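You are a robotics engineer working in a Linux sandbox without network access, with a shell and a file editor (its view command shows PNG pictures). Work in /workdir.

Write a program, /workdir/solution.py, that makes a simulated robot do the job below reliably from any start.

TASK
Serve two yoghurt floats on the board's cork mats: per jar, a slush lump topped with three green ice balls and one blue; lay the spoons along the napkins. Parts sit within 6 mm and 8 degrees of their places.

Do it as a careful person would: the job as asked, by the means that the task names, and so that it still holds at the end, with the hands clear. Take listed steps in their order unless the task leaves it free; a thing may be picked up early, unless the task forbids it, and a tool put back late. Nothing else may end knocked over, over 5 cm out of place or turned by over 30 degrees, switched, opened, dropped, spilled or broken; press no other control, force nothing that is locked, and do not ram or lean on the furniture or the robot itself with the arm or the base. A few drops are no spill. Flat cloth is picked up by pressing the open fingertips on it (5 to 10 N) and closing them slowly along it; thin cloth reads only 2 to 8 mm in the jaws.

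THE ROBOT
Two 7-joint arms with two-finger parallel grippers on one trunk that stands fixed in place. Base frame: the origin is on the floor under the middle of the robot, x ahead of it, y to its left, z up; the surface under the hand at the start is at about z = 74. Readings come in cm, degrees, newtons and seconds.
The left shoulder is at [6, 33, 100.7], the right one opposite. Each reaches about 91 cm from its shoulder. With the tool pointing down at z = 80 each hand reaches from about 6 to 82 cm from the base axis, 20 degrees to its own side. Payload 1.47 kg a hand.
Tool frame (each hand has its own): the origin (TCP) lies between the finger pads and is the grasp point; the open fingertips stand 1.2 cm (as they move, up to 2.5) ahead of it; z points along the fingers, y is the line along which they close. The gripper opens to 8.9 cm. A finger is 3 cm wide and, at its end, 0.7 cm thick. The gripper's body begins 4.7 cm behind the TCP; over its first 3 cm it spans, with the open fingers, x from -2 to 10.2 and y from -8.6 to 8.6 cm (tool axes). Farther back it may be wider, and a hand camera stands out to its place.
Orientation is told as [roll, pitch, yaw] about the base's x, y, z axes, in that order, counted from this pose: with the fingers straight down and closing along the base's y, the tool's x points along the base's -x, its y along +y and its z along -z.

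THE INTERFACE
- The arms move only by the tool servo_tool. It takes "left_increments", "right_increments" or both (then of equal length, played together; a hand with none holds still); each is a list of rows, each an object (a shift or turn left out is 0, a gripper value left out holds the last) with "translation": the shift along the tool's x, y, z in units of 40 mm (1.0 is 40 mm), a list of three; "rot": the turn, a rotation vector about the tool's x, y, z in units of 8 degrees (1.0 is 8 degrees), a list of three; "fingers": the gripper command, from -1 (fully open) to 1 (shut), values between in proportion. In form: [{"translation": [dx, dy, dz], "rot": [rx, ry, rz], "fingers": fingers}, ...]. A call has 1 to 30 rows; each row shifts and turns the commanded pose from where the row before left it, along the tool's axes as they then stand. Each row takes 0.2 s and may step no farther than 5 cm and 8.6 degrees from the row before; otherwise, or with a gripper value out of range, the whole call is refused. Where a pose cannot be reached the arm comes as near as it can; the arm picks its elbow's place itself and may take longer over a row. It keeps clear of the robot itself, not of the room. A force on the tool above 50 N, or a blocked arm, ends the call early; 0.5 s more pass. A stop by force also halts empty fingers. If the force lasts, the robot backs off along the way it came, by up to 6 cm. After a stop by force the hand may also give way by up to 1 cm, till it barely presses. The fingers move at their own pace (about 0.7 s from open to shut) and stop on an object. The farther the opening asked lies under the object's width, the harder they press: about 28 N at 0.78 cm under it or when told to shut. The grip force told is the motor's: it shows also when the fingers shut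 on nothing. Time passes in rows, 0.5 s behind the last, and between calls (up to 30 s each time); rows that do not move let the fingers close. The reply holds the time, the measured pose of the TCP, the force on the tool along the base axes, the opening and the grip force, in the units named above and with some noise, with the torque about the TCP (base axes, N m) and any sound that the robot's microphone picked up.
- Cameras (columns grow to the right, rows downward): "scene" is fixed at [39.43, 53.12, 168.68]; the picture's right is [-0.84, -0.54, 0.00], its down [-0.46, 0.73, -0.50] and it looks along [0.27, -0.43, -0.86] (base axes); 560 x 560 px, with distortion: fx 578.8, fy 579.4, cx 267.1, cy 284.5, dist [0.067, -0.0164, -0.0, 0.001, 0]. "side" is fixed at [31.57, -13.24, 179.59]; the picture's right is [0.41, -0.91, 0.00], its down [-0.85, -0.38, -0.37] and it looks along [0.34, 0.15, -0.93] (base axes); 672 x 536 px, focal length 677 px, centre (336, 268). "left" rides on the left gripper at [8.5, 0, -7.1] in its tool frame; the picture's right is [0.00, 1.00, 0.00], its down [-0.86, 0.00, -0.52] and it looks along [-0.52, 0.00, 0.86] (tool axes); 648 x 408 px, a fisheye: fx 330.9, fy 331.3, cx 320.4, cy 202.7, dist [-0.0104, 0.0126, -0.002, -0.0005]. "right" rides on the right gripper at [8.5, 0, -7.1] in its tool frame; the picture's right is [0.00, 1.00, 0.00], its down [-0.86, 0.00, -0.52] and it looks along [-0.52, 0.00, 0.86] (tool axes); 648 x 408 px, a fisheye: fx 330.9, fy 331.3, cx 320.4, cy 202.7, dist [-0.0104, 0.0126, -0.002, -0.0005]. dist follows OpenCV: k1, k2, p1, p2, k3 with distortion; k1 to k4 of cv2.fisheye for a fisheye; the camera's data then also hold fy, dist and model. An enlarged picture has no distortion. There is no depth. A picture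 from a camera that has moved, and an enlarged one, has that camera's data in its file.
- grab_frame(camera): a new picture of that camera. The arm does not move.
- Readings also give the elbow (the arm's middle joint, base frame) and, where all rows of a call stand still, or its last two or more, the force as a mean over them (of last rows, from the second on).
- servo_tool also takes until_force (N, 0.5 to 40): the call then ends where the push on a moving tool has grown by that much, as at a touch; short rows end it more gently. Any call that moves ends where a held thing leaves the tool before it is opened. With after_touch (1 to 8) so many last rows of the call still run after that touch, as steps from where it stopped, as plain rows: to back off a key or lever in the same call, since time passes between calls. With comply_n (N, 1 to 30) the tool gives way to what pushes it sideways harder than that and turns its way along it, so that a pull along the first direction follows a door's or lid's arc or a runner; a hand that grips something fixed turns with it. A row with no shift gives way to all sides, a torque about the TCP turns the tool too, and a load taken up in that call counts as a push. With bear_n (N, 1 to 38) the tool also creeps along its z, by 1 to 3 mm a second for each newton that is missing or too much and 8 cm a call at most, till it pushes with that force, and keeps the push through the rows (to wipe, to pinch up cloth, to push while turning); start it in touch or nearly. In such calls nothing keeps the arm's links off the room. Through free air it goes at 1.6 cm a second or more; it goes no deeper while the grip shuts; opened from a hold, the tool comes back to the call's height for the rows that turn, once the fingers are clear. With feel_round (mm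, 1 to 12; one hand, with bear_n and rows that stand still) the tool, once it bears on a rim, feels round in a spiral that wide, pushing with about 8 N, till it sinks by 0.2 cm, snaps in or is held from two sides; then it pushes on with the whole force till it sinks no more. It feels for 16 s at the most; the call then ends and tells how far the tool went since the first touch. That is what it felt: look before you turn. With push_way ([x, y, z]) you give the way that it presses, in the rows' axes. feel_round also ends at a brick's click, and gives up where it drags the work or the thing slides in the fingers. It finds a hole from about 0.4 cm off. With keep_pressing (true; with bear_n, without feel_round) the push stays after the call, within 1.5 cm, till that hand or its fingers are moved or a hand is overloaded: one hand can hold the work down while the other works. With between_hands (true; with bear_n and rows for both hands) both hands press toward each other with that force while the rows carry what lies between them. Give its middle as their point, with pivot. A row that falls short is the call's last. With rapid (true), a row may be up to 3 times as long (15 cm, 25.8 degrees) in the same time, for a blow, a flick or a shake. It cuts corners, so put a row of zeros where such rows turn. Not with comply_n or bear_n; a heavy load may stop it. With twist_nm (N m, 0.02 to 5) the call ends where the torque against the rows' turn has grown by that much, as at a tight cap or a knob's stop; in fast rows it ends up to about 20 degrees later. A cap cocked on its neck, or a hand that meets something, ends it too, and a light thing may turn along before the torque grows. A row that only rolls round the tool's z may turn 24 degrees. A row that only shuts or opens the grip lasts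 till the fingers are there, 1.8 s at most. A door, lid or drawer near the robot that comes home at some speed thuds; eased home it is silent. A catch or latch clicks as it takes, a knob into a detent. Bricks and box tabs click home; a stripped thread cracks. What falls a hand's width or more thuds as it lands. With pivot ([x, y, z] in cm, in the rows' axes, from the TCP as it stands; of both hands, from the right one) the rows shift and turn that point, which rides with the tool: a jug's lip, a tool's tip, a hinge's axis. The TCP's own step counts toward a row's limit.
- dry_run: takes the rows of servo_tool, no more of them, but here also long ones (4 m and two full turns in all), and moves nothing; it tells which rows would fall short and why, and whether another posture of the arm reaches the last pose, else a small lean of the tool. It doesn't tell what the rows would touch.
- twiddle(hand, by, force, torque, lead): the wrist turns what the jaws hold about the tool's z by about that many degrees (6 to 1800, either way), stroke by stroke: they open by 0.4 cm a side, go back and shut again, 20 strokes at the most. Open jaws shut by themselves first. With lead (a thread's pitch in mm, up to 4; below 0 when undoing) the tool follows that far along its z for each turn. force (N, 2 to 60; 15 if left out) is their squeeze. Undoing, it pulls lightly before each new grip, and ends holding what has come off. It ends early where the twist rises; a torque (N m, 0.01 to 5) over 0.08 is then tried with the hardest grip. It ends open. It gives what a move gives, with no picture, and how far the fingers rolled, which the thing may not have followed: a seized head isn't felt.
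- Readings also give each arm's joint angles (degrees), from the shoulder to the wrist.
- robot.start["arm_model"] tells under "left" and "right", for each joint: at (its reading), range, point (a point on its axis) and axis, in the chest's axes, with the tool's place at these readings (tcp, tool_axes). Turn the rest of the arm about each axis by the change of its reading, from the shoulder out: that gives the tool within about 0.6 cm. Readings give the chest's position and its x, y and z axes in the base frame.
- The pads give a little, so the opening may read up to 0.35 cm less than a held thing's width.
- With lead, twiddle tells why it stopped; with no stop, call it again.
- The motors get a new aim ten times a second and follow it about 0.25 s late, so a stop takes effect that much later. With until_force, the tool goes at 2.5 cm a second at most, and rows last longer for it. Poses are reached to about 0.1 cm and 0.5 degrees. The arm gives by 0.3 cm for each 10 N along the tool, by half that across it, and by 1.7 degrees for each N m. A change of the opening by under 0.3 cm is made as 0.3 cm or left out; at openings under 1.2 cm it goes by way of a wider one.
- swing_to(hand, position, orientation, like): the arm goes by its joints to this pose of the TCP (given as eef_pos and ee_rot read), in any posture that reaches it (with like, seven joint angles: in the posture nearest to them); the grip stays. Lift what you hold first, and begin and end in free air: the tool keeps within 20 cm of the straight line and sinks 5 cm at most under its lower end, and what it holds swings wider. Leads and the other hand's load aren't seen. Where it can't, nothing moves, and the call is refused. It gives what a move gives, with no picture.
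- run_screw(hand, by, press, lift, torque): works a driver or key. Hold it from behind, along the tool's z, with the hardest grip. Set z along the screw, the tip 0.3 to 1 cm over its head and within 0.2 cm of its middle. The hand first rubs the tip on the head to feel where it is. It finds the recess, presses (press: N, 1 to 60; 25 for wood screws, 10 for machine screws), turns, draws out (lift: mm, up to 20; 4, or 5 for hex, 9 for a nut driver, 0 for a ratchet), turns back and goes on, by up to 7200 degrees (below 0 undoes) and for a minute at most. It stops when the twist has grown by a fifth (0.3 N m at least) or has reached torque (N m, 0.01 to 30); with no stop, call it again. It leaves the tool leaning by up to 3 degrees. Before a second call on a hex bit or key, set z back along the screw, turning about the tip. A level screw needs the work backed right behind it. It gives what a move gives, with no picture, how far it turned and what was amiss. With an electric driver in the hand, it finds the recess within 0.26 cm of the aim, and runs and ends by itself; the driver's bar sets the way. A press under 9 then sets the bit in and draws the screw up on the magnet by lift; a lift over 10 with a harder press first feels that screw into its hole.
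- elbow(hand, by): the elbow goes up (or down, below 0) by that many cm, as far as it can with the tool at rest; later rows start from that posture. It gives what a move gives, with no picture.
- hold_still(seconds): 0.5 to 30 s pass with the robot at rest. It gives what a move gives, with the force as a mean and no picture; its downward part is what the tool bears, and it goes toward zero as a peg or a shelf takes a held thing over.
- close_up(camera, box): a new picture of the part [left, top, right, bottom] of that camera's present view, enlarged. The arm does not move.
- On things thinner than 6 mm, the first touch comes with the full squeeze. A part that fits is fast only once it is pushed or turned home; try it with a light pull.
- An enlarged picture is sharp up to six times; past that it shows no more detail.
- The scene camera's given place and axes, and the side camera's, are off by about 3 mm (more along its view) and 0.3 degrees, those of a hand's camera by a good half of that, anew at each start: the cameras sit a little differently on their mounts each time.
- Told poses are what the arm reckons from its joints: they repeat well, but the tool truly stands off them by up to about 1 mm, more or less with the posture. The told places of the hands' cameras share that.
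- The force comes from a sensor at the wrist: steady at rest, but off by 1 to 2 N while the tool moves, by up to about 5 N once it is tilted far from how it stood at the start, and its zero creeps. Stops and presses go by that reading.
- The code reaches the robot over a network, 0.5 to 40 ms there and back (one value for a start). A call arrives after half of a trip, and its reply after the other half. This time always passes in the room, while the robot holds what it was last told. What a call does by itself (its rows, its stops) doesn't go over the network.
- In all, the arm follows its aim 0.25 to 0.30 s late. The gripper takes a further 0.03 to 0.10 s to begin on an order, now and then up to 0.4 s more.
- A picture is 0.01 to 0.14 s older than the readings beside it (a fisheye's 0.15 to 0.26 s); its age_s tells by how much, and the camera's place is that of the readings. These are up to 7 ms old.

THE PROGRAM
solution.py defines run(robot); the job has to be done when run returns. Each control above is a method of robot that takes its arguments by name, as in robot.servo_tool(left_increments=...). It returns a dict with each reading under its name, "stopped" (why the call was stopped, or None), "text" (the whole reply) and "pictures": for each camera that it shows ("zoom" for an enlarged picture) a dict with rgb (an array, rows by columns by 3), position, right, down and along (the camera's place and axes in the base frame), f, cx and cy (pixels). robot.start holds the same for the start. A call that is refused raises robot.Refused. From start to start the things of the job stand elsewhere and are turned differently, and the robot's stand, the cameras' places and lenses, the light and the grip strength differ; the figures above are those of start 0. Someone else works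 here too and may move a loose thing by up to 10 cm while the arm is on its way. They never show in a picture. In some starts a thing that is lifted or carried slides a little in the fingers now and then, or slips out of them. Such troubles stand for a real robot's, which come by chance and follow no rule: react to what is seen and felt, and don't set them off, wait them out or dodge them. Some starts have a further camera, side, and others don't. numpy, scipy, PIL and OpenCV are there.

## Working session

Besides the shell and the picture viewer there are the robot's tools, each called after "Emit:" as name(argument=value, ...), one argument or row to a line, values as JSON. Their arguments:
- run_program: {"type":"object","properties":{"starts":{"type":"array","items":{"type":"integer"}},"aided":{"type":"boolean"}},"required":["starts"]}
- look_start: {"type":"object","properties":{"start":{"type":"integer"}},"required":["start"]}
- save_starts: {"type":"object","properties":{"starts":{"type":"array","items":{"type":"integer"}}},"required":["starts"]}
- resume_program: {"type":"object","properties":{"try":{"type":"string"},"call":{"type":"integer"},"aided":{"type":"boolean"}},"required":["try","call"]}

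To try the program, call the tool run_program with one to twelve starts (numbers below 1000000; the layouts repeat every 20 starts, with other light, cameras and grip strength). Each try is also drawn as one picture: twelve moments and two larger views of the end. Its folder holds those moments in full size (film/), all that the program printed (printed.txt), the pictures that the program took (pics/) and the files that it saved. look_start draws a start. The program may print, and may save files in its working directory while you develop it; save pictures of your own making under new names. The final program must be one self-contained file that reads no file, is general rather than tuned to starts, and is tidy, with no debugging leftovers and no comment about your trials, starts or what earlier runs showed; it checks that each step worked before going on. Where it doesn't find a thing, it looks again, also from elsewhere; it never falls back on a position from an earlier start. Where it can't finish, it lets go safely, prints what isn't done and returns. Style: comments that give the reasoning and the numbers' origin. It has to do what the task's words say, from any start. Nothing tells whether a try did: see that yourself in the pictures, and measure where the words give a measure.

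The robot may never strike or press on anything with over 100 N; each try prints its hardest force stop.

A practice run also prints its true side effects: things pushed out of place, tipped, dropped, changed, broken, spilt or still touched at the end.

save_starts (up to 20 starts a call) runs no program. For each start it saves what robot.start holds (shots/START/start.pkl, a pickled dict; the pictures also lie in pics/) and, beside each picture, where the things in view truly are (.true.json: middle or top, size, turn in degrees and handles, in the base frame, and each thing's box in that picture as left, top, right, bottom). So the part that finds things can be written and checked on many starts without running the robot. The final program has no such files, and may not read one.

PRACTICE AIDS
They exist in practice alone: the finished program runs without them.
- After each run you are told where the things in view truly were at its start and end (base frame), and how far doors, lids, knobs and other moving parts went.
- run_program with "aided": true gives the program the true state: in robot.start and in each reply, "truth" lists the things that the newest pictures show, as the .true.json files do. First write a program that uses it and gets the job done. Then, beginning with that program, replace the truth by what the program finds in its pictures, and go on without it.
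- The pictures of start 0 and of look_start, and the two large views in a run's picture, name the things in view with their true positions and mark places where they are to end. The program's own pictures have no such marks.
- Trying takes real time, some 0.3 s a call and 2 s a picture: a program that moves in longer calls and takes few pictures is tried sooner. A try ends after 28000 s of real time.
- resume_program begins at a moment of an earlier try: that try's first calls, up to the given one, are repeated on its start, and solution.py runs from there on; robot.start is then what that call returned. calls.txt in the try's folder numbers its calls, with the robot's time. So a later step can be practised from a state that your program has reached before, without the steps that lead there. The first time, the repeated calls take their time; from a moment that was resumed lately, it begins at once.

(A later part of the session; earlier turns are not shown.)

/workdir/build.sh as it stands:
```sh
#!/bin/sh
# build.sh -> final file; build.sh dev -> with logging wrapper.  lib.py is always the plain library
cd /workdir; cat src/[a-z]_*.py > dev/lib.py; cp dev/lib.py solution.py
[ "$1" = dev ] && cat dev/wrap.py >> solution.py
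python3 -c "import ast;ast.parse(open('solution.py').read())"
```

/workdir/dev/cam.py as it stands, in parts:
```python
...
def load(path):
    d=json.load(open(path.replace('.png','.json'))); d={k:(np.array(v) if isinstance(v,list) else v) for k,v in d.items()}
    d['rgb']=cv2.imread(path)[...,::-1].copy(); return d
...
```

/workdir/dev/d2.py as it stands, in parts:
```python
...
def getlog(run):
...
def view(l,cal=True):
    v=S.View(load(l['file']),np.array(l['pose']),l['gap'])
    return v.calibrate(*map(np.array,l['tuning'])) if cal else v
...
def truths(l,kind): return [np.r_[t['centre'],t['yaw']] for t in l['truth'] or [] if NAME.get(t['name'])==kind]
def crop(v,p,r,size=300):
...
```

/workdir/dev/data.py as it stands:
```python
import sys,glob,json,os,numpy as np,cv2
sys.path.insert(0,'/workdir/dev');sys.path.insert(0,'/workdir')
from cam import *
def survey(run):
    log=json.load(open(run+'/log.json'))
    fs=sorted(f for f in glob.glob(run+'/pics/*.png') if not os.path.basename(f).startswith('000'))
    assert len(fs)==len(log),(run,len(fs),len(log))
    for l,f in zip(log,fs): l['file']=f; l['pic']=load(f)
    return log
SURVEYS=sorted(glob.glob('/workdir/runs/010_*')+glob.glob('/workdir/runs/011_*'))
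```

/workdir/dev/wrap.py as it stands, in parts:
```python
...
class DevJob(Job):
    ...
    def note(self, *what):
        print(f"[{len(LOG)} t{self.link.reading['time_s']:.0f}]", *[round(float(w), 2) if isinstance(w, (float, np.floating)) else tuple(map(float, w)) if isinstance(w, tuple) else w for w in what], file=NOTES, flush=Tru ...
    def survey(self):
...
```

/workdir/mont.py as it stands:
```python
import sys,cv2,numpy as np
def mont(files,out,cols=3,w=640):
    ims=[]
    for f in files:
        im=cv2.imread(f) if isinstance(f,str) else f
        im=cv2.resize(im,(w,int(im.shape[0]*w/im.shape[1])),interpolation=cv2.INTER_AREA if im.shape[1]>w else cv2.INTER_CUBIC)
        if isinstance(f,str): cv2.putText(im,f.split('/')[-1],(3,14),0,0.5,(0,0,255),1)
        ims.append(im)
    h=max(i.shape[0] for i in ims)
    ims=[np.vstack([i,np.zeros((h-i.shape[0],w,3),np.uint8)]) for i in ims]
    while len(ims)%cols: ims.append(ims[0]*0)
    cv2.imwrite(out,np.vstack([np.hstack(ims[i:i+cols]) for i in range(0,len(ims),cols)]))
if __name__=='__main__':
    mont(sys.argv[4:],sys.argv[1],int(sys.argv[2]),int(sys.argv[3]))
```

```bash
cd /workdir && cat src/c_view.py src/d_find.py
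```

```text
# ---------------------------------------------------------------------------------------------
# Pictures.  Colours are log ratios to green, less those of the table, which takes the camera's
# cast out.  Measured so (red, blue): green ball (-.03, -.43), blue ball (-.20, .08), yoghurt and
# slush (.17, -.25), spoon handle (.28, -.38), board (.41, -.30), paper (.12, -.10).

CAMERA = np.array([8.5, 0.0, -7.1])       # a hand camera's place in the tool frame
CELL = 0.25                               # side of a cell of the maps of the table
MAP_X, MAP_Y = np.meshgrid(np.arange(18.0, 100.0, CELL), np.arange(-70.0, 70.0, CELL),
                           indexing="ij")


def level(z):
    """The maps' cells as points at the height z."""
    return np.stack([MAP_X, MAP_Y, np.full_like(MAP_X, z)], -1)


def cells(points):
    """Map indices of points."""
    index = np.rint((points[..., :2] - [MAP_X[0, 0], MAP_Y[0, 0]]) / CELL).astype(int)
    index = np.clip(index, 0, np.array(MAP_X.shape) - 1)
    return index[..., 0], index[..., 1]


class View:
    """One picture of a hand camera, with the parts that the gripper covers marked as unseen."""

    def __init__(self, picture, pose, gap):
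        self.picture, self.pose, self.gap = picture, pose, gap
        self.axes = np.array([picture["right"], picture["down"], picture["along"]])
        self.eye = np.array(picture["position"], float)
        self.rgb = cv2.GaussianBlur(np.asarray(picture["rgb"], np.float32), (0, 0), 0.7)
        self.chroma = np.log(self.rgb[..., ::2] + 8.0) - np.log(self.rgb[..., 1:2] + 8.0)
        self.maps = {"light": self.rgb.mean(2) / 150.0,        # the table reads about 150
                     "burnt": np.float32(self.rgb.max(2) > 248)}
        rows, columns = np.indices(self.rgb.shape[:2])
        # The fisheye's corners are black and the gripper's body fills the lowest rows.
        self.seen = ((np.hypot(columns - picture["cx"], rows - picture["cy"]) < 335)
                     & (rows < 385)).astype(np.uint8)

    def calibrate(self, shift, cast):
        """Apply the camera's true place on its mount and the table's colour as it sees it."""
        self.eye = self.picture["position"] + tool_axes(self.pose) @ shift
        red, blue = np.moveaxis(self.chroma - np.float32(cast), 2, 0)
        light = self.maps["light"]
        self.maps.update(red=red, green=-red - blue, blue=blue - red, cream=red - blue,
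                         tan=(red - blue) * light, tint=np.hypot(red, blue),
                         slush=red - blue + 0.4 * light, steel=red - blue - 0.5 * light,
                         line=cv2.morphologyEx(light, cv2.MORPH_BLACKHAT, np.ones((7, 7))))
        for part in gripper(self.gap)[:8]:
            self.hide(self.pose[:3] + part @ tool_axes(self.pose).T)
        return self

    def project(self, points):
        """Pixel indices of points, by the fisheye model."""
        p = self.picture
        q = (points - self.eye) @ self.axes.T
        off = np.hypot(q[..., 0], q[..., 1]) + 1e-9
        angle = np.minimum(np.arctan2(off, q[..., 2]), 1.5)
        scale = angle * np.polyval([*p["dist"][::-1], 1.0], angle ** 2) / off
        pixels = q[..., :2] * scale[..., None] * [p["f"], p["fy"]] + [p["cx"], p["cy"]]
        return (pixels - 0.5).astype(np.float32)

    def hide(self, points):
        """Mark what lies behind a convex cloud of points as unseen."""
        hull = cv2.convexHull(np.rint(self.project(points)).astype(np.int32))
        cv2.fillConvexPoly(self.seen, hull, 0)
        cv2.polylines(self.seen, [hull], True, 0, 6)

    def sample(self, feature, points):
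        """The feature at a 2-D array of points, and which of them are seen."""
        pixels = self.project(points)
        values = cv2.remap(self.maps[feature], pixels, None, cv2.INTER_LINEAR,
                           borderMode=cv2.BORDER_REPLICATE)
        return values, cv2.remap(self.seen, pixels, None, cv2.INTER_NEAREST) > 0


def top_view(views, feature, z):
    """The feature on the level z as a map, mostly from the steepest views; 0 where unseen."""
    points = level(z)
    total, weights = 0.0, 1e-9
    for view in views:
        values, seen = view.sample(feature, points)
        weight = seen * ((view.eye[2] - z) / np.linalg.norm(points - view.eye, axis=-1)) ** 10
        weight *= 1.0 - 0.99 * view.sample("burnt", points)[0]
        total, weights = total + weight * values, weights + weight
    return np.float32(total / weights)


def matches(image, area, pattern, size, floor, spacing, yaws=(0.0,)):
    """Where in the area a map is higher within a pattern than on each of its sides, as (x, y, yaw),
    the best first.  pattern(u, v) gives the inner region and the sides, out to size."""
    x, y = np.meshgrid(*[np.arange(-size, size + CELL / 2, CELL)] * 2, indexing="ij")
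    scores = []
    for c, s, _ in unit(np.asarray(yaws)):
        within, *sides = (np.float32(region / region.sum())
                          for region in pattern(c * x + s * y, c * y - s * x))
        scores.append(np.min([cv2.filter2D(image, -1, within - side) for side in sides], 0))
    best, turn = np.max(scores, 0) * area, np.argmax(scores, 0)
    found = []
    while best.max() > floor and len(found) < 16:
        at = np.unravel_index(best.argmax(), best.shape)
        found.append((MAP_X[at], MAP_Y[at], yaws[turn[at]]))
        best[np.hypot(MAP_X - MAP_X[at], MAP_Y - MAP_Y[at]) < spacing] = 0.0
    return found


# ---------------------------------------------------------------------------------------------
# Fitting an outline to the edges in one or more views.

@dataclass
class Edge:
    """A chain of points with the feature higher on its left, as the camera sees it."""
    points: np.ndarray
    feature: str
    step: float               # a step in the feature that is clearly this edge
    rough: float = 0.04       # how far the true edge may wander from the chain
    form: str = "step"        # or "either" side higher, or a thin dark "line"


@dataclass
class Fit:
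    place: np.ndarray
    agree: float              # share of the seen outline that has an edge where it should
    weakest: float            # the same for its worst edge, low also if that is hardly seen
    cover: float              # share of the outline that is seen, in the best view


def profiles(view, outline, place, offsets):
    """For each piece of the outline: edge strength across it, the blur of that, whether it is
    seen, how each number of the place moves it, and which edge it belongs to."""
    edges = outline(view, place)
    nudged = [outline(view, place + nudge) for nudge in 0.01 * np.eye(len(place))]
    pitch = offsets[1] - offsets[0]
    for k, edge in enumerate(edges):
        middles = (edge.points[1:] + edge.points[:-1]) / 2
        rays = middles - view.eye
        across = np.cross(rays, np.diff(edge.points, axis=0))
        across /= np.linalg.norm(across, axis=1, keepdims=True)
        values, seen = view.sample(edge.feature,
                                   middles[:, None] + offsets[:, None] * across[:, None])
        blur = np.hypot(edge.rough, np.linalg.norm(rays, axis=1).mean() / view.picture["f"])
        width = blur / pitch
        order = 2 if edge.form == "line" else 1
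        slope = ndimage.gaussian_filter1d(values, width, order=order, mode="nearest")
        # Scaled so that a sharp step, or a line as wide as the blur, reads its own height.
        strength = 2.5 * (-width) ** order * slope / edge.step
        if edge.form == "either":
            strength = np.abs(strength)
        moves = np.array([other[k].points - edge.points for other in nudged]) / 0.01
        levers = np.einsum("pnc,nc->np", (moves[:, 1:] + moves[:, :-1]) / 2, across)
        yield (strength * seen, np.full(len(rays), blur), seen[:, len(offsets) // 2], levers,
               np.full(len(rays), k))


def fit(views, outline, guess, search, doubt):
    """The place near guess at which outline(view, place) lies on edges.  Each number is first
    searched within +-search, then all are refined, held to the guess within about doubt."""
    guess, search, doubt = (np.asarray(a, float) for a in (guess, search, doubt))
    place, pitch = guess.copy(), 0.04
    for stage in range(4):
        reach = 0.6 if stage else 0.6 + 1.5 * search[:3].max()
        offsets = pitch * np.arange(-int(reach / pitch), int(reach / pitch) + 1)
        parts = [[np.concatenate(a) for a in zip(*profiles(view, outline, place, offsets))]
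                 for view in views]
        cover = max(part[2].mean() for part in parts)
        strength, blur, seen, levers, owner = (np.concatenate(a) for a in zip(*parts))
        if seen.sum() < 6:
            return Fit(guess, 0.0, 0.0, 0.0)
        if stage == 0:
            votes = ndimage.uniform_filter1d(np.tanh(np.maximum(strength, -0.2)), 3)
            trials = np.array(list(itertools.product(
                *[np.linspace(-s, s, 17) if s else [0.0] for s in search])), np.float32)
            index = np.rint((trials @ np.float32(levers.T) - offsets[0]) / pitch).astype(int)
            totals = votes[np.arange(len(votes)), index.clip(0, len(offsets) - 1)].sum(1)
            place += trials[totals.argmax()]
            continue
        strength, blur, levers = strength[seen], blur[seen], levers[seen]
        near = strength * (np.abs(offsets) < (4.0 - 0.6 * stage) * blur[:, None])
        peak = near[:, 1:-1].argmax(1) + 1
        low, top, high = (strength[np.arange(len(peak)), peak + k] for k in (-1, 0, 1))
        between = np.clip((high - low) / np.maximum(4 * top - 2 * low - 2 * high, 1e-6), -1, 1)
        errors, change = offsets[peak] + pitch * between, np.zeros(len(place))
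        for _ in range(5):
            misfit = (errors - levers @ change) / blur
            weight = np.clip(top, 0.0, 1.0) ** 2 / blur ** 2 / (1.0 + misfit ** 2) ** 2
            change = np.linalg.solve(levers.T * weight @ levers + np.diag(doubt ** -2.0),
                                     levers.T * weight @ errors + (guess - place) / doubt ** 2)
        place += change
    good = (top > 0.5) & (np.abs(misfit) < 1.5)
    shares = np.bincount(owner[seen], good, owner.max() + 1) / np.maximum(
        np.bincount(owner, seen), 0.4 * np.bincount(owner))
    return Fit(place, good.mean(), shares.min(), cover)


def chain(a, b, step=0.3):
    return np.linspace(a, b, 2 + int(np.linalg.norm(np.subtract(b, a)) / step))


def loop(box, step=0.3):
    """A level box's outline, anticlockwise from above."""
    corners = [(box[i], box[j], 0.0) for i, j in ((0, 2), (1, 2), (1, 3), (0, 3), (0, 2))]
    return np.vstack([chain(a, b, step)[:-1] for a, b in zip(corners, corners[1:])]
                     + corners[:1])


CIRCLE = unit(np.linspace(0.0, 360.0, 61))


def silhouette(view, middle, radius, half, rounding, axis=UP):
    """The outline of a drum whose lower and upper edge are rounded by the two radii given; that
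    of a ball if all sizes are equal."""
    ray = middle - view.eye
    distance = np.linalg.norm(ray)
    side = np.cross(ray, view.axes[1])
    side /= np.linalg.norm(side)
    lean = radius / distance
    around = unit(np.linspace(0.0, 360.0, 241))[:, :2] @ [side, np.cross(side, ray / distance)]
    normals = around * np.sqrt(1 - lean ** 2) - lean * ray / distance
    along = normals @ axis[:, None]
    outward, rounding = normals - along * axis, np.where(along < 0.0, *rounding)
    points = (middle + (radius - rounding) * outward / np.linalg.norm(outward, axis=1, keepdims=True)
              + rounding * normals + (half - rounding) * np.tanh(8.0 * along) * axis)
    length = np.r_[0.0, np.linalg.norm(np.diff(points @ view.axes[:2].T, axis=0), axis=1).cumsum()]
    return np.column_stack([np.interp(np.linspace(0.0, length[-1], len(CIRCLE)), length, column)
                            for column in points.T])


def finger_outline(view, shift):
    """The edges of the fully open pads as they seem to stand if the camera is off its told place
    by shift.  That is some 0.15 cm on each axis, as much as a ball has to spare in a jar."""
    inner, outer, end, side = 4.465, 5.24, 1.075, 1.48
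    pieces = (((-side, inner, end - 2.6), (-side, inner, end - 0.15)),
              ((0.15 - side, inner, end), (1.2, inner, end)),
              ((side, inner + 0.25, end), (side, inner + 0.6, end)),
              ((side, outer, end - 0.2), (side, outer, end - 2.2)))
    chains = [np.linspace(a, b, 13) for a, b in pieces]
    chains += [points[::-1] * [1.0, -1.0, 1.0] for points in chains]
    return [Edge(view.pose[:3] + (points - shift) @ tool_axes(view.pose).T, "light", 0.3, 0.02)
            for points in chains]


def table_cast(views):
    """The table's colour in a camera: it fills most of the working area."""
    points = level(TABLE)[48:240:4, 80:-80:4]
    colours = []
    for view in views:
        columns, rows = np.rint(view.project(points.reshape(-1, 3))).astype(int).T
        above_fingers = (rows >= 0) & (rows < 240) & (columns > 40) & (columns < 600)
        at = rows[above_fingers], columns[above_fingers]
        colours.append(view.chroma[at][view.maps["burnt"][at] == 0])
    colours = np.concatenate(colours)
    cast = np.median(colours, 0)
    for _ in range(3):
        cast = np.median(colours[np.linalg.norm(colours - cast, axis=1) < 0.07], 0)
    return cast


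# ---------------------------------------------------------------------------------------------
# Finding the things: a coarse match on a top view gives candidates, and one counts only if its
# whole outline then fits the pictures at a height where such a thing can lie.

def outline_of(kind):
    """The function that gives a thing's edges, for a view and a place.  Balls and lumps have no
    yaw; their fourth number is by how much they look larger than they usually do."""
    def ball(view, place):
        size, step = 1.15 + place[3], 0.2 if kind == "green" else 0.12
        return [Edge(silhouette(view, place[:3], size, size, (size, size)), kind, step, 0.03)]

    def lump(view, place):
        points = silhouette(view, place[:3], 2.55 + place[3], HALF[kind] + place[3], (0.9, 0.9))
        return [Edge(points, "slush", 0.25, 0.08)]

    def jar(view, place):
        rim = place[:3] + RIM * CIRCLE + [0.0, 0.0, HALF[kind] - 0.1]
        return [Edge(rim, "light", 0.12, 0.07, "line")]

    def spoon(view, place):
        u0, u1, v0, v1 = BOWL
        bowl = CIRCLE[::2] * [u1, (v1 - v0) / 2, 0.0] + [0.0, (v0 + v1) / 2, 0.1]
        return [Edge(to_room(place, loop(HANDLE, 0.2) + [0.0, 0.0, 0.2]), "tan", 0.1, 0.06),
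                Edge(to_room(place, bowl), "steel", 0.2, 0.06, "either")]

    def board(view, place):
        cork = [MAT_RADIUS * CIRCLE + [u, 0.0, 0.0] for u in MATS]
        return ([Edge(to_room(place, loop(box)), "light", 0.5) for box in NAPKINS]
                + [Edge(to_room(place, mat), "tan", 0.2, 0.15) for mat in cork])

    def card(view, place):
        top = 6.0 * np.array([np.tan(np.radians(CARD_LEAN)), 0.0, 1.0])
        left, right = np.array([[0.0, CARD_HALF, 0.0], [0.0, -CARD_HALF, 0.0]])
        return [Edge(to_room(place, chain(a, b, 0.5)), "light", 0.15, 0.15)
                for a, b in ((left + top, left), (left, right), (right, right + top))]

    return {"jar": jar, "lump": lump, "spoon": spoon, "board": board, "card": card}.get(kind, ball)


def nearest(views, place, count):
    """The views that show a place from nearest, of those that show it at all."""
    around = place[:3] + 2.0 * CIRCLE[None, ::10]
    showing = [view for view in views if view.sample("light", around)[1].mean() > 0.3]
    return sorted(showing, key=lambda view: np.linalg.norm(view.eye - place[:3]))[:count]


def looks_like(view, kind, place):
    """Whether the colour within a fitted outline is that of the kind."""
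    middle, radius = {"jar": (-1.0, 2.0), "lump": (0.5, 1.6)}.get(kind, (0.0, 0.8))
    points = np.linspace(0.2, 1.0, 4)[:, None, None] * radius * CIRCLE[::4] + [0.0, 0.0, middle]
    if kind == "spoon":
        points = chain((0.0, -6.0, 0.4), (0.0, 1.0, 0.4))[None]

    def colour(feature):
        values, seen = view.sample(feature, to_room(place, points))
        return np.median(values[seen]) if seen.any() else np.nan

    # The dish and the board are darker than any of them, unless the hand is near and shades them.
    if not colour("light") > np.interp(view.eye[2] - place[2], (12.0, 30.0), (0.2, 0.55)):
        return False
    if kind in BALLS:
        return colour(kind) > (0.25 if kind == "green" else 0.13)
    if kind == "spoon":
        return colour("cream") > 0.35 and colour("green") > -0.05
    creamy = colour("cream") > 0.28 and colour("red") < 0.27 and colour("green") < 0.22
    return creamy or colour("burnt") > 0.5


def refit(views, kind, guess, search=0.6, expected=True):
    """The fit of a thing that lies about at the guess, or None if it is not there.  Where none is
    expected, each of its edges has to show, not just most of the outline."""
    spoon = kind == "spoon"
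    guess = np.r_[guess[:3], guess[3] if spoon else 0.0]
    found = fit(views, outline_of(kind), guess, (search, search, 0.0, 5.0 * spoon),
                (1.0, 1.0, 0.5, 10.0) if spoon else (1.0, 1.0, 0.2, 0.04))
    enough = 0.4 if kind in BALLS else 0.55       # the balls' colours tell much by themselves
    if ((found.agree if expected else found.weakest) < enough or found.cover < 0.5
            or abs(found.place[2] - guess[2]) > 2.0):
        return None
    # A jar that is expected may be full already, so its colour tells nothing.
    return found if expected and kind == "jar" or looks_like(views[-1], kind, found.place) else None


def ring(inner, outer):
    return lambda u, v: (np.hypot(u, v) >= inner) & (np.hypot(u, v) <= outer)


def candidates(views, kind, area, floor):
    """Rough places where a thing of the kind may lie, at about the height of that floor."""
    def blobs(feature, z, top, radius, least):
        image = np.clip(top_view(views, feature, z) / top, 0.0, 1.0)
        within, around = ring(0.0, 0.85 * radius), ring(radius + 0.4, radius + 1.0)
        found = matches(image, area, lambda u, v: (within(u, v), around(u, v)), radius + 1.0, least,
                        1.6 * radius)
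        return [np.array([x, y, z, 0.0]) for x, y, _ in found]

    z = floor + HALF[kind]
    if kind in BALLS:
        return blobs(kind, z, 0.35 if kind == "green" else 0.22, RADIUS[kind], 0.25)
    if kind == "lump":
        return blobs("slush", z + 0.4, 0.9, RADIUS[kind], 0.15)
    if kind == "jar":
        image = np.clip(top_view(views, "line", z + HALF[kind]) / 0.2, 0.0, 1.0)
        on, inner, outer = ring(3.0, 3.4), ring(2.3, 2.7), ring(3.7, 4.1)
        found = matches(image, area, lambda u, v: (on(u, v), inner(u, v), outer(u, v)), 4.25, 0.1, 2.0)
        return [np.array([x, y, z, 0.0]) for x, y, _ in found]

    def handle(u, v):
        return [outside((middle - 0.3, middle + 0.3, -4.4, 4.4), u, v) < 0.0
                for middle in (0.0, -1.0, 1.0)]

    z += 1.4                  # most likely it lies on its rest
    found = matches(top_view(views, "tan", z), area, handle, 4.75, 0.04, 2.5, np.arange(0, 180, 6.0))
    back = (HANDLE[2] + HANDLE[3]) / 2
    return [np.r_[[x, y, z] - back * unit(yaw + end + 90.0), yaw + end]
            for x, y, yaw in found for end in (0.0, 180.0)]


def find(views, kind, area, floor=TABLE, known=()):
    """The places of all things of a kind that the views show, the clearest first.  The views are
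    tried singly, as the two cameras disagree by up to 0.4 cm from afar."""
    fits = []
    for n, guess in enumerate([*known, *candidates(views, kind, area, floor)]):
        tries = (refit([view], kind, guess, 1.0, n < len(known)) for view in nearest(views, guess, 3))
        fits += itertools.islice(filter(None, tries), 1)
    places, grips = [], []
    for found in sorted(fits, key=lambda found: -found.weakest):
        grip = to_room(found.place, [0.0, -2.7 if kind == "spoon" else 0.0, 0.0])
        if all(apart(grip, other) > min(1.5 * RADIUS[kind], 3.0) for other in grips):
            places.append(found.place)
            grips.append(grip)
    return places


def find_sunk_lump(view, jar):
    """The place of the lump in a jar that is seen from above, in a list; empty if it has none.
    It is as cream as the yoghurt, but casts a shadow on that.  A lump may bounce onto its edge:
    then it stands higher, and its yaw is the way that its rounder top faces."""
    def fit_at(tilt, yaw):
        def outline(view, place):
            axis = cos * UP + sin * unit(place[3])
            return [Edge(silhouette(view, place[:3], 2.5, HALF["lump"], LUMP_EDGES, axis), "light",
                         0.1, 0.07)]

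        sin, cos = np.sin(np.radians(tilt)), np.cos(np.radians(tilt))
        z = jar[2] + LUMP_IN_JAR + (RADIUS["lump"] - HALF["lump"]) * bool(tilt)
        return fit([view], outline, np.r_[jar[:2], z, yaw], (1.3, 1.3, 0.0, 0.0), (2.0, 2.0, 0.05, 10.0))

    best = fit_at(0.0, 0.0)
    if best.agree < 0.8:
        tipped = max(itertools.starmap(fit_at, itertools.product((45.0, 68.0, 90.0), HEADINGS)),
                     key=lambda found: found.agree)
        best = tipped if tipped.agree > best.agree + 0.1 else best
    find_sunk_lump.last = best
    return [best.place] if best.agree > 0.7 else []


def slide_of(view, kind, middle):
    """How far a ball or lump that was taken at the tool-frame point middle has slid toward the
    fingertips; None if it is gone.  One view can't tell which way it slid, as the outline is too
    lumpy to give its distance, so that is taken to be downward."""
    def in_room(place):
        return np.r_[view.pose[:3] + tool_axes(view.pose) @ place[:3], place[3]]

    found = fit([view], lambda view, place: outline_of(kind)(view, in_room(place)), np.r_[middle, 0.0],
                (0.0, 0.0, 1.0, 0.15), (0.02, 0.05, 1.0, 0.1))
    slide_of.last = found
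    if found.agree > 0.35 and looks_like(view, kind, in_room(found.place)):
        return found.place[2] - middle[2]
    return None


def fit_board(views, guess, search):
    return fit(views, outline_of("board"), guess, (search, search, 0.0, 4.0 * search),
               (1.0, 1.0, 0.01, 5.0))


def find_board(views, area, yaws):
    """The board is the one large reddish thing.  Turned half round it would still have its
    napkins and one mat in place, so several candidates are compared."""
    def pattern(u, v):
        edge = outside(BOARD, u, v)
        paper = np.min([outside(box, u, v) for box in NAPKINS], 0) < 0.0
        return (edge < 0.0) & ~paper, paper | ((edge > 0.0) & (edge < 1.0))

    image = np.clip((top_view(views, "red", BOARD_TOP) - 0.12) / 0.2, 0.0, 1.0)
    guesses = []
    for x, y, yaw in matches(image, area, pattern, 18.5, 0.2, 5.0, yaws)[:3]:
        guess = np.array([x, y, BOARD_TOP, yaw])
        between_napkins = np.mean(NAPKINS, 0)[:2].mean()
        guesses += [guess, np.r_[to_room(guess, [2 * between_napkins, 0.0, 0.0]), yaw + 180.0]]
    fits = [fit_board(views, guess, 1.5) for guess in guesses
            if np.abs(wrap(guess[3] - yaws)).min() < 10.0]
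    best = max(fits, key=lambda found: found.agree, default=None)
    return best.place if best and best.agree > 0.6 else None


def find_card(views, area):
    """The card is the only pale thing that wide; it faces the robot."""
    def pattern(u, v):
        edge = outside((0.0, 3.0, -CARD_HALF, CARD_HALF), u, v)
        return edge < 0.0, (edge > 0.0) & (edge < 2.0) & (u < 3.0)

    image = np.clip(top_view(views, "cream", TABLE) / 0.15, 0.0, 1.0)
    for x, y, yaw in matches(image, area, pattern, 23.5, 0.3, 5.0, np.arange(-30, 31, 3.0))[:3]:
        found = fit(views, outline_of("card"), [x, y, TABLE, yaw], (1.0, 1.5, 0.0, 2.0),
                    (1.0, 1.0, 0.01, 3.0))
        if found.agree > 0.4:
            return found.place
    return None


def hide_card(view, card):
    """The card shows balls and jars too.  It is hidden strip by strip, as the fisheye bends it."""
    if card is not None:
        top = CARD_HEIGHT * np.array([np.tan(np.radians(CARD_LEAN)), 0.0, 1.0])
        for v in np.arange(-CARD_HALF, CARD_HALF, 3.0):
            sides = [chain((0.0, side, 0.0), top + (0.0, side, 0.0), 4.0) for side in (v, v + 3.0)]
            view.hide(to_room(card, np.vstack(sides)))


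def bare_table(views):
    """The cells that show nothing but the table, and the table's whole top."""
    light = top_view(views, "light", TABLE)
    bare = (top_view(views, "tint", TABLE) < 0.085) & (light > 0.65 * np.median(light))
    labels = ndimage.label(ndimage.binary_opening(bare, iterations=4))[0]
    largest = labels == np.bincount(labels[labels > 0], minlength=1).argmax()
    top = np.zeros(bare.shape, np.uint8)
    cv2.fillConvexPoly(top, cv2.convexHull(cv2.findNonZero(np.uint8(largest))), 1)
    return bare, ndimage.binary_erosion(top, iterations=4)
```

```bash
cd /workdir && ./build.sh dev && grep -n "t24[0-9]\|t25[0-9]\|t26[0-9]" runs/022_start169/notes.txt | cut -c1-200
```

```text
34:[25 t242] inhand [ 0.03 -0.    2.23] 0.02 0.71
35:[25 t242] rim [0.01 0.02] 0.97 1.0
36:[25 t249] aim [ 0.02 -0.03  4.93] [0. 0.] []
37:[25 t249] release [ 61.06  -6.62  86.96 -29.9    0.    -0.2 ] 4.84 2.6 [ 0.1 -0.1 -0.5]
38:[26 t255] rim [ 0.04 -0.02] 0.98 1.0
39:[27 t261] rim [0.05 0.05] 0.98 1.0
40:[27 t261] stock off
42:[27 t261] clear 8.88 8.88 
```

Emit:
resume_program(
  try="022_start169",
  call=160,
  aided=true,
)

```text
start 169: the program ran to its end; ended at 302 s after 34 calls; force stops 0; side effects: none; picture: runs/027_start169/film.png
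truly, at the start (base frame, cm): serving board middle [61.5, -1.6, 74.9], turned -97.0 degrees; glass jar middle [82.7, 17.2, 78.6], turned 86.0 degrees; slush lump middle [56.2, 30.4, 75.7], turned -125.0 degrees; float spoon middle [71.4, -26.4, 76.1], turned -87.0 degrees; green ice ball middle [39.4, -9.7, 75.2], turned -155.0 degrees; green ice ball middle [50.0, -44.8, 75.2], turned -50.0 degrees; green ice ball middle [31.0, -21.4, 75.2], turned 159.0 degrees; blue ice ball middle [49.7, 7.0, 75.2], turned -97.0 degrees; glass jar middle [84.1, 31.7, 78.6], turned 138.0 degrees; slush lump middle [51.7, 23.9, 75.7], turned -125.0 degrees; float spoon middle [71.6, -31.6, 76.1], turned -87.0 degrees; green ice ball middle [44.7, -18.5, 75.2], turned -91.0 degrees; green ice ball middle [76.0, -19.0, 75.2], turned 168.0 degrees; green ice ball middle [59.7, -43.2, 75.2], turned -35.0 degrees; blue ice ball middle [45.7, -34.8, 75.2], turned -89.0 degrees; ice ball mould middle [55.5, -29.0, 74.4], turned -90.0 degrees
truly, at the end (base frame, cm): serving board middle [61.5, -1.6, 74.9], turned -97.0 degrees; glass jar middle [61.1, -6.7, 79.8], turned 69.0 degrees; slush lump middle [62.8, 9.1, 79.9], turned -154.0 degrees; float spoon middle [71.4, -26.4, 76.1], turned -87.0 degrees; green ice ball middle [39.4, -9.7, 75.2], turned -155.0 degrees; green ice ball middle [50.0, -44.8, 75.2], turned -50.0 degrees; green ice ball middle [31.0, -21.4, 75.2], turned 159.0 degrees; blue ice ball middle [49.7, 7.0, 75.2], turned -97.0 degrees; glass jar middle [63.0, 9.2, 79.8], turned 107.0 degrees; slush lump middle [60.6, -5.8, 81.0], turned -25.0 degrees; float spoon middle [71.6, -31.6, 76.1], turned -87.0 degrees; green ice ball middle [44.7, -18.5, 75.2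], turned -91.0 degrees; green ice ball middle [76.0, -19.0, 75.2], turned 168.0 degrees; green ice ball middle [59.7, -43.2, 75.2], turned -35.0 degrees; blue ice ball middle [45.7, -34.8, 75.2], turned -89.0 degrees; ice ball mould middle [55.5, -29.0, 74.4], turned -90.0 degrees
CRASH ap(float, w)) if isinstance(w, tuple) else w for w in what], file=NOTES, flush=True)
                                                                                                                               ~~~~~^^^^^^^^^^^^^^^
TypeError: only length-1 arrays can be converted to Python scalars
```

```bash
cd /workdir && python3 - <<'E'
import sys;sys.path.insert(0,'dev');from ed import *
sub(W,"tuple(map(float, w)) if isinstance(w, tuple) else w","tuple(map(float, w)) if isinstance(w, tuple) and np.ndim(w[0]) == 0 else w")
E
./build.sh dev; cat runs/027_start169/notes.txt | cut -c1-220 | head -20
```

```text
[0 t255] clear 8.88 8.88 
[8 t283] survey [ 61.77  -1.63  75.7  263.35] [2, 0, 6, 2, 2]
[9 t297] board [-0.01 -0.01  0.02 -0.02] 0.88 0.83
[9 t297] check jar 2 [  -0.01   -0.16   -0.01 -263.33]
[10 t302] rim [-0.    0.01] 0.97 1.0
[10 t302] stock [-0.47  0.78] off 0.92 [array([ 60.69,  -5.98,  81.1 , 231.67])]
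Traceback (most recent call last):
  File "solution.py", line 1863, in run
    DevJob(robot).run()
    ~~~~~~~~~~~~~~~~~^^
  File "solution.py", line 1788, in run
    self.review()
    ~~~~~~~~~~~^^
  File "solution.py", line 1727, in review
    self.tend(arm, slot)
    ~~~~~~~~~^^^^^^^^^^^
  File "solution.py", line 1713, in tend
    stroke = self.next_stroke(arm, jar_slot)
  File "solution.py", line 1696, in next_stroke
    self.note("topple", poses)
```

Emit:
resume_program(
  try="022_start169",
  call=160,
  aided=true,
)

```text
start 169: the program ran to its end; ended at 6691 s after 4183 calls; force stops 0; side effects: none; picture: runs/028_start169/film.png
truly, at the start (base frame, cm): serving board middle [61.5, -1.6, 74.9], turned -97.0 degrees; glass jar middle [82.7, 17.2, 78.6], turned 86.0 degrees; slush lump middle [56.2, 30.4, 75.7], turned -125.0 degrees; float spoon middle [71.4, -26.4, 76.1], turned -87.0 degrees; green ice ball middle [39.4, -9.7, 75.2], turned -155.0 degrees; green ice ball middle [50.0, -44.8, 75.2], turned -50.0 degrees; green ice ball middle [31.0, -21.4, 75.2], turned 159.0 degrees; blue ice ball middle [49.7, 7.0, 75.2], turned -97.0 degrees; glass jar middle [84.1, 31.7, 78.6], turned 138.0 degrees; slush lump middle [51.7, 23.9, 75.7], turned -125.0 degrees; float spoon middle [71.6, -31.6, 76.1], turned -87.0 degrees; green ice ball middle [44.7, -18.5, 75.2], turned -91.0 degrees; green ice ball middle [76.0, -19.0, 75.2], turned 168.0 degrees; green ice ball middle [59.7, -43.2, 75.2], turned -35.0 degrees; blue ice ball middle [45.7, -34.8, 75.2], turned -89.0 degrees; ice ball mould middle [55.5, -29.0, 74.4], turned -90.0 degrees
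truly, at the end (base frame, cm): serving board middle [61.5, -1.5, 74.9], turned -97.0 degrees; glass jar middle [60.9, -6.8, 79.8], turned 73.0 degrees; slush lump middle [62.9, 9.1, 79.9], turned -154.0 degrees; float spoon middle [71.4, -26.4, 76.1], turned -87.0 degrees; green ice ball middle [64.1, 7.8, 82.4], turned -151.0 degrees; green ice ball middle [60.3, -9.1, 79.8], turned -92.0 degrees; green ice ball middle [64.4, 10.3, 82.4], turned -160.0 degrees; blue ice ball middle [61.7, 8.2, 82.4], turned -97.0 degrees; glass jar middle [63.0, 9.2, 79.8], turned 107.0 degrees; slush lump middle [61.1, -5.7, 81.0], turned -78.0 degrees; float spoon middle [71.6, -31.6, 76.1], turned -87.0 degrees; green ice ball middle [62.0, 10.9, 82.4], turned -42.0 degrees; green ice ball middle [59.2, -8.1, 81.6], turned -15.0 degrees; green ice ball middle [62.1, -8.7, 81.1], turned -27.0 degrees; blue ice ball middle [45.7, -34.8, 75.2], turned -89.0 degrees; ice ball mould middle [55.5, -29.0, 74.4], turned -90.0 degrees
Looking again: the green did not land in the jar.
Looking again: no green is in view.
Looking again: no green is in view.
Looking again: no green is in view.
Looking again: no green is in view.
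Looking again: no green is in view.
Looking again: no green is in view.
Looking again: no green is in view.
Not done: lump in jar 2, green ball in jar 2, green ball in jar 2, blue ball in jar 2, spoon 1, spoon 2
```

```bash
cd /workdir && cut -c1-200 runs/028_start169/notes.txt | head -90; ls runs/028_start169/pics | wc -l
```

```text
[0 t255] clear 8.88 8.88 
[8 t284] survey [ 61.73  -1.63  75.69 263.43] [2, 0, 6, 2, 2]
[9 t296] board [-0.21  0.1   0.01  0.03] 0.96 0.46
[9 t296] check jar 1 [   0.2    -0.1     0.   -263.46]
[10 t300] rim [0.02 0.04] 0.98 1.0
[10 t300] stock [-0.17 -0.18] off 0.25 []
[11 t310] board [ 0.18 -0.12  0.02 -0.14] 1.0 0.66
[11 t310] check jar 2 [   0.02   -0.16   -0.01 -263.32]
[12 t314] rim [-0.02  0.02] 0.97 1.0
[12 t314] stock [-0.48  0.79] off 0.92 [array([ 60.65,  -5.99,  81.11, 231.53])]
[12 t314] topple (array([60.25, -7.11, 86.21, 70.44, -8.  ,  0.  ]), array([61.62, -5.39, 86.21, 70.44, -8.  ,  0.  ]))
[12 t337] stroke [70.44 -8.    0.  ] [1.37 1.72 0.  ] -0.01 -0.6 1.1 [0.  0.  1.4]
[13 t342] rim [-0.04 -0.07] 0.95 1.0
[13 t342] stock [-0.1   0.53] off 0.54 [array([ 60.99,  -6.31,  81.09, 260.27])]
[13 t342] topple (array([60.86, -7.91, 86.  , 85.4 ,  0.  ,  0.  ]), array([61.23, -5.74, 86.  , 85.4 ,  0.  ,  0.  ]))
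[13 t365] stroke [85.4  0.   0. ] [0.37 2.17 0.  ] -0.03 -0.2 1.0 [-1.  -2.1  3.9]
[14 t370] rim [0.02 0.03] 0.97 1.0
[14 t370] stock [0.02 0.93] off 0.93 [array([ 61.13,  -5.89,  81.1 , 265.05])]
[14 t370] topple (array([60.99, -7.58, 86.2 , 85.41, -8.  ,  0.  ]), array([61.18, -5.39, 86.2 , 85.41, -8.  ,  0.  ]))
[14 t395] stroke [85.41 -8.    0.  ] [0.19 2.19 0.  ] -0.08 -0.4 1.0 [-0.7 -0.8  2.1]
[15 t400] rim [-0.08 -0.06] 0.97 1.0
[15 t400] stock [ 0.08 -0.11] off 0.14 [array([61.11, -6.98, 81.1 , 77.11])]
[15 t400] topple (array([61.21, -5.79, 86.  , 85.4 ,  0.  ,  0.  ]), array([60.72, -7.93, 86.  , 85.4 ,  0.  ,  0.  ]))
[15 t418] stroke [85.4  0.   0. ] [-0.49 -2.14  0.  ] 0.06 -0.4 1.7 [-0.3  1.   3.7]
[16 t423] rim [ 0.03 -0.02] 0.97 1.0
[16 t423] stock [ 0.02 -0.26] off 0.26 [array([61.07, -7.15, 81.1 , 77.89])]
[16 t423] topple (array([61.47, -5.98, 86.01, 85.37,  0.  ,  0.  ]), array([61.01, -8.13, 86.01, 85.37,  0.  ,  0.  ]))
[16 t441] stroke [85.37  0.    0.  ] [-0.46 -2.15  0.  ] 0.06 -0.3 0.0 [-0.8  1.5  2.9]
[17 t446] rim [-0.14 -0.02] 0.95 1.0
[17 t446] stock [0.37 0.95] off 1.02 [array([ 61.28,  -5.96,  81.11, 259.78])]
[17 t446] topple (array([60.81, -8.13, 86.02, 85.41,  0.  ,  0.  ]), array([61.2 , -5.97, 86.02, 85.41,  0.  ,  0.  ]))
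[17 t460] no stroke False -0.6 [-0.6 -0.3 -0.9]
[18 t464] rim [-0.01 -0.01] 0.95 1.0
[18 t464] stock [0.37 0.94] off 1.01 [array([ 61.28,  -5.99,  81.12, 261.18])]
[18 t464] topple (array([60.8 , -8.16, 86.02, 85.4 ,  0.  ,  0.  ]), array([61.14, -5.98, 86.02, 85.4 ,  0.  ,  0.  ]))
[18 t483] no stroke False -0.6 [-0.5 -0.2 -0.6]
[19 t488] rim [0.01 0.01] 0.95 1.0
[19 t488] stock [0.37 0.95] off 1.02 [array([ 61.28,  -5.96,  81.11, 261.41])]
[19 t488] topple (array([60.81, -8.13, 86.02, 85.41,  0.  ,  0.  ]), array([61.14, -5.96, 86.02, 85.41,  0.  ,  0.  ]))
[19 t503] no stroke False -0.6 [-0.4 -0.5 -0.8]
[20 t508] rim [-0.02 -0.02] 0.95 1.0
[20 t508] stock [0.37 0.94] off 1.01 [array([ 61.26,  -5.99,  81.11, 260.71])]
[20 t508] topple (array([60.79, -8.16, 86.02, 85.4 ,  0.  ,  0.  ]), array([61.14, -5.99, 86.02, 85.4 ,  0.  ,  0.  ]))
[20 t527] no stroke False -0.6 [-0.6 -0.3 -0.8]
[21 t531] rim [0.01 0.01] 0.97 1.0
[21 t531] stock [0.37 0.95] off 1.02 [array([ 61.28,  -5.96,  81.11, 259.99])]
[21 t531] topple (array([60.8 , -8.13, 86.02, 85.41,  0.  ,  0.  ]), array([61.18, -5.97, 86.02, 85.41,  0.  ,  0.  ]))
[21 t545] no stroke False -0.6 [-0.5 -0.6 -0.9]
[22 t550] rim [0.01 0.  ] 0.97 1.0
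[22 t550] stock [0.38 0.94] off 1.01 [array([ 61.29,  -5.97,  81.11, 260.2 ])]
[22 t550] topple (array([60.82, -8.14, 86.02, 85.41,  0.  ,  0.  ]), array([61.19, -5.97, 86.02, 85.41,  0.  ,  0.  ]))
[22 t569] no stroke False -0.6 [-0.3 -0.3 -0.7]
[23 t574] rim [ 0.01 -0.03] 0.95 1.0
[23 t574] stock [0.37 0.94] off 1.01 [array([ 61.3 ,  -6.  ,  81.11, 260.11])]
[23 t574] topple (array([60.82, -8.17, 86.02, 85.38,  0.  ,  0.  ]), array([61.2 , -6.  , 86.02, 85.38,  0.  ,  0.  ]))
[23 t587] no stroke False -0.6 [-0.5 -0.3 -0.9]
[24 t592] rim [-0.02  0.04] 0.95 1.0
[24 t592] stock [0.37 0.95] off 1.02 [array([ 61.27,  -5.95,  81.11, 259.74])]
[24 t592] topple (array([60.8 , -8.12, 86.02, 85.42,  0.  ,  0.  ]), array([61.19, -5.96, 86.02, 85.42,  0.  ,  0.  ]))
[24 t611] no stroke False -0.6 [-0.5 -0.7 -0.8]
[25 t616] rim [ 0.02 -0.02] 0.95 1.0
[25 t616] stock [0.36 0.94] off 1.01 [array([ 61.28,  -5.99,  81.11, 259.91])]
[25 t616] topple (array([60.81, -8.16, 86.02, 85.39,  0.  ,  0.  ]), array([61.19, -5.99, 86.02, 85.39,  0.  ,  0.  ]))
[25 t635] no stroke False -0.6 [-0.3 -0.3 -0.7]
[26 t639] rim [-0.02 -0.02] 0.95 1.0
[26 t639] stock [0.37 0.94] off 1.01 [array([ 61.28,  -6.01,  81.11, 260.65])]
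[26 t639] topple (array([60.81, -8.18, 86.02, 85.38,  0.  ,  0.  ]), array([61.16, -6.01, 86.02, 85.38,  0.  ,  0.  ]))
[26 t654] no stroke False -0.6 [-0.2 -0.4 -0.7]
[27 t659] rim [-0.01  0.04] 0.95 1.0
[27 t659] stock [0.37 0.94] off 1.01 [array([ 61.27,  -5.96,  81.11, 260.22])]
[27 t659] topple (array([60.79, -8.13, 86.02, 85.42,  0.  ,  0.  ]), array([61.17, -5.96, 86.02, 85.42,  0.  ,  0.  ]))
[27 t678] no stroke False -0.6 [-0.5 -0.3 -0.8]
[28 t682] rim [ 0.02 -0.02] 0.97 1.0
[28 t682] stock [0.37 0.94] off 1.01 [array([ 61.29,  -5.98,  81.11, 260.36])]
[28 t682] topple (array([60.82, -8.15, 86.02, 85.4 ,  0.  ,  0.  ]), array([61.18, -5.98, 86.02, 85.4 ,  0.  ,  0.  ]))
[28 t696] no stroke False -0.6 [-0.5  0.1 -1. ]
[29 t700] rim [-0.  0.] 0.95 1.0
[29 t700] stock [0.38 0.95] off 1.02 [array([ 61.3 ,  -5.97,  81.11, 260.55])]
[29 t700] topple (array([60.82, -8.14, 86.02, 85.4 ,  0.  ,  0.  ]), array([61.19, -5.97, 86.02, 85.4 ,  0.  ,  0.  ]))
[29 t716] no stroke False -0.6 [-0.4  0.1 -0.5]
[30 t720] rim [ 0.01 -0.03] 0.95 1.0
[30 t720] stock [0.38 0.94] off 1.01 [array([ 61.3 ,  -6.01,  81.11, 260.53])]
[30 t720] topple (array([60.83, -8.18, 86.02, 85.37,  0.  ,  0.  ]), array([61.19, -6.01, 86.02, 85.37,  0.  ,  0.  ]))
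[30 t734] no stroke False -0.6 [-0.3  0.3 -0.8]
[31 t739] rim [-0.    0.04] 0.95 1.0
[31 t739] stock [0.37 0.94] off 1.01 [array([ 61.3 ,  -5.97,  81.11, 260.43])]
[31 t739] topple (array([60.82, -8.13, 86.02, 85.41,  0.  ,  0.  ]), array([61.19, -5.97, 86.02, 85.41,  0.  ,  0.  ]))
[31 t752] no stroke False -0.6 [-0.5 -0.5 -0.7]
[32 t757] rim [ 0.01 -0.01] 0.97 1.0
[32 t757] stock [0.37 0.94] off 1.01 [array([ 61.3 ,  -5.98,  81.11, 260.78])]
884
```

```bash
cd /workdir && cat dev/d2.py | head -50; python3 - <<'E'
import json,numpy as np
L=json.load(open('runs/028_start169/log.json'))
for i in list(range(11,20))+[40,60,100]:
    tr=L[i]['truth']
    for t in tr:
        if 'lump' in t['name'] or 'jar' in t['name']:
            p=t.get('middle') or t.get('top')
            if p[1]<0: print(i,{k:v for k,v in t.items() if k not in('box',)})
E
```

```text
from data import *
import lib as S,time
from mont import mont
np.set_printoptions(precision=2,suppress=True,linewidth=220)
NAME={'glass jar':'jar','slush lump':'lump','green ice ball':'green','blue ice ball':'blue','float spoon':'spoon','serving board':'board'}
def getlog(run):
    run=run if run.startswith('/') else '/workdir/runs/'+run
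    log=json.load(open(run+'/log.json'))
    fs=sorted(f for f in glob.glob(run+'/pics/*.png') if not os.path.basename(f).startswith('000'))
    assert len(fs)==len(log),(run,len(fs),len(log))
    tun={}
    for l,f in zip(log,fs):
        l['file']=f
        if l['tuning']: tun[l['hand']]=l['tuning']
    for l in log: l['tuning']=tun.get(l['hand'])
    return log
def view(l,cal=True):
    v=S.View(load(l['file']),np.array(l['pose']),l['gap'])
    return v.calibrate(*map(np.array,l['tuning'])) if cal else v
def sweep(log,i=0):
    out=[]
    for h in S.HANDS:
        vs=[view(l,False) for l in log[i:i+8] if l['hand']==h]
        f=S.fit(vs,S.finger_outline,[0,0,0],[.5,.5,.5],[.3,.3,.3]);c=S.table_cast(vs)
        out+=[v.calibrate(f.place,c) for v in vs]
    return out
def truths(l,kind): return [np.r_[t['centre'],t['yaw']] for t in l['truth'] or [] if NAME.get(t['name'])==kind]
def crop(v,p,r,size=300):
    c=v.project(np.array(p[:3],float));k=r*v.picture['f']/np.linalg.norm(v.eye-p[:3]);s=size/(2*k)
    M=np.array([[s,0,size/2-s*c[0]],[0,s,size/2-s*c[1]]])
    im=cv2.warpAffine(np.asarray(v.picture['rgb'])[...,::-1].copy(),M,(size,size),flags=cv2.INTER_CUBIC)
    def draw(edges,col=(0,0,255)):
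        for e in edges:
            for q in v.project(e.points)[::2]: cv2.circle(im,tuple(np.rint(M@np.r_[q,1]).astype(int)),1,col,-1)
    return im,drawTraceback (most recent call last):
  File "<stdin>", line 8, in <module>
TypeError: 'NoneType' object is not subscriptable
```

```bash
cd /workdir && python3 - <<'E'
import json,numpy as np
L=json.load(open('runs/028_start169/log.json'))
for i in list(range(11,20))+[40,60,100]:
    tr=L[i]['truth']
    for t in tr:
        if 'lump' in t['name'] or 'jar' in t['name']:
            p=t['centre']
            if p[1]<0: print(i,{k:v for k,v in t.items() if k not in('box',)})
E
cd dev && python3 - <<'E'
from d2 import *
log=getlog('028_start169')
ims=[]
for i in (11,12,13,14,15,16,17,60):
    l=log[i];v=view(l)
    j=[t for t in truths(l,'jar') if t[1]<0][0]
    im,draw=crop(v,np.r_[j[:2],81.0],5.0,300);ims.append(im)
cv2.imwrite('/workdir/m.png',np.vstack([np.hstack(ims[:4]),np.hstack(ims[4:])]))
E
```

```text
11 {'name': 'glass jar', 'centre': [61.1, -6.7, 79.8], 'size': [8.1, 8.1, 9.2], 'yaw': 69.0, 'tilt': 0, 'foot_top_z': [75.2, 84.4]}
11 {'name': 'slush lump', 'centre': [60.6, -5.8, 81.0], 'size': [5.0, 4.9, 2.6], 'yaw': -25.0, 'tilt': 94, 'foot_top_z': [77.8, 84.3]}
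12 {'name': 'glass jar', 'centre': [61.1, -6.7, 79.8], 'size': [8.1, 8.1, 9.2], 'yaw': 69.0, 'tilt': 0, 'foot_top_z': [75.2, 84.4]}
12 {'name': 'slush lump', 'centre': [61.0, -6.0, 81.0], 'size': [5.0, 4.9, 2.6], 'yaw': 6.0, 'tilt': 96, 'foot_top_z': [77.7, 84.3]}
13 {'name': 'glass jar', 'centre': [61.1, -6.7, 79.8], 'size': [8.1, 8.1, 9.2], 'yaw': 69.0, 'tilt': 0, 'foot_top_z': [75.2, 84.4]}
13 {'name': 'slush lump', 'centre': [61.1, -5.6, 81.0], 'size': [5.0, 4.9, 2.6], 'yaw': 11.0, 'tilt': 96, 'foot_top_z': [77.7, 84.3]}
14 {'name': 'glass jar', 'centre': [61.0, -6.7, 79.8], 'size': [8.1, 8.1, 9.2], 'yaw': 69.0, 'tilt': 0, 'foot_top_z': [75.2, 84.4]}
14 {'name': 'slush lump', 'centre': [61.1, -6.8, 81.0], 'size': [5.0, 4.9, 2.6], 'yaw': 4.0, 'tilt': 96, 'foot_top_z': [77.7, 84.3]}
15 {'name': 'glass jar', 'centre': [61.0, -6.7, 79.8], 'size': [8.1, 8.1, 9.2], 'yaw': 69.0, 'tilt': 0, 'foot_top_z': [75.2, 84.4]}
15 {'name': 'slush lump', 'centre': [61.0, -7.0, 81.0], 'size': [5.0, 4.9, 2.6], 'yaw': 4.0, 'tilt': 96, 'foot_top_z': [77.7, 84.3]}
16 {'name': 'glass jar', 'centre': [60.9, -6.8, 79.8], 'size': [8.1, 8.1, 9.2], 'yaw': 72.0, 'tilt': 0, 'foot_top_z': [75.2, 84.4]}
16 {'name': 'slush lump', 'centre': [61.3, -5.7, 81.1], 'size': [5.0, 4.9, 2.6], 'yaw': -68.0, 'tilt': 66, 'foot_top_z': [77.8, 84.4]}
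17 {'name': 'glass jar', 'centre': [60.9, -6.8, 79.8], 'size': [8.1, 8.1, 9.2], 'yaw': 72.0, 'tilt': 0, 'foot_top_z': [75.2, 84.4]}
17 {'name': 'slush lump', 'centre': [61.3, -5.7, 81.1], 'size': [5.0, 4.9, 2.6], 'yaw': -68.0, 'tilt': 66, 'foot_top_z': [77.8, 84.4]}
18 {'name': 'glass jar', 'centre': [60.9, -6.8, 79.8], 'size': [8.1, 8.1, 9.2], 'yaw': 72.0, 'tilt': 0, 'foot_top_z': [75.2, 84.4]}
18 {'name': 'slush lump', 'centre': [61.3, -5.7, 81.1], 'size': [5.0, 4.9, 2.6], 'yaw': -68.0, 'tilt': 66, 'foot_top_z': [77.8, 84.4]}
19 {'name': 'glass jar', 'centre': [60.9, -6.8, 79.8], 'size': [8.1, 8.1, 9.2], 'yaw': 72.0, 'tilt': 0, 'foot_top_z': [75.2, 84.4]}
19 {'name': 'slush lump', 'centre': [61.3, -5.7, 81.1], 'size': [5.0, 4.9, 2.6], 'yaw': -68.0, 'tilt': 66, 'foot_top_z': [77.8, 84.4]}
40 {'name': 'glass jar', 'centre': [60.9, -6.8, 79.8], 'size': [8.1, 8.1, 9.2], 'yaw': 72.0, 'tilt': 0, 'foot_top_z': [75.2, 84.4]}
40 {'name': 'slush lump', 'centre': [61.3, -5.7, 81.1], 'size': [5.0, 4.9, 2.6], 'yaw': -68.0, 'tilt': 66, 'foot_top_z': [77.8, 84.4]}
60 {'name': 'glass jar', 'centre': [60.9, -6.8, 79.8], 'size': [8.1, 8.1, 9.2], 'yaw': 72.0, 'tilt': 0, 'foot_top_z': [75.2, 84.4]}
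60 {'name': 'slush lump', 'centre': [61.3, -5.7, 81.1], 'size': [5.0, 4.9, 2.6], 'yaw': -68.0, 'tilt': 66, 'foot_top_z': [77.8, 84.4]}
100 {'name': 'glass jar', 'centre': [60.9, -6.8, 79.8], 'size': [8.1, 8.1, 9.2], 'yaw': 72.0, 'tilt': 0, 'foot_top_z': [75.2, 84.4]}
100 {'name': 'slush lump', 'centre': [61.2, -5.7, 81.0], 'size': [5.0, 4.9, 2.6], 'yaw': -77.0, 'tilt': 57, 'foot_top_z': [77.8, 84.1]}Traceback (most recent call last):
  File "<stdin>", line 2, in <module>
  File "/workdir/dev/d2.py", line 10, in getlog
    assert len(fs)==len(log),(run,len(fs),len(log))
           ^^^^^^^^^^^^^^^^^
AssertionError: ('/workdir/runs/028_start169', 442, 441)
```

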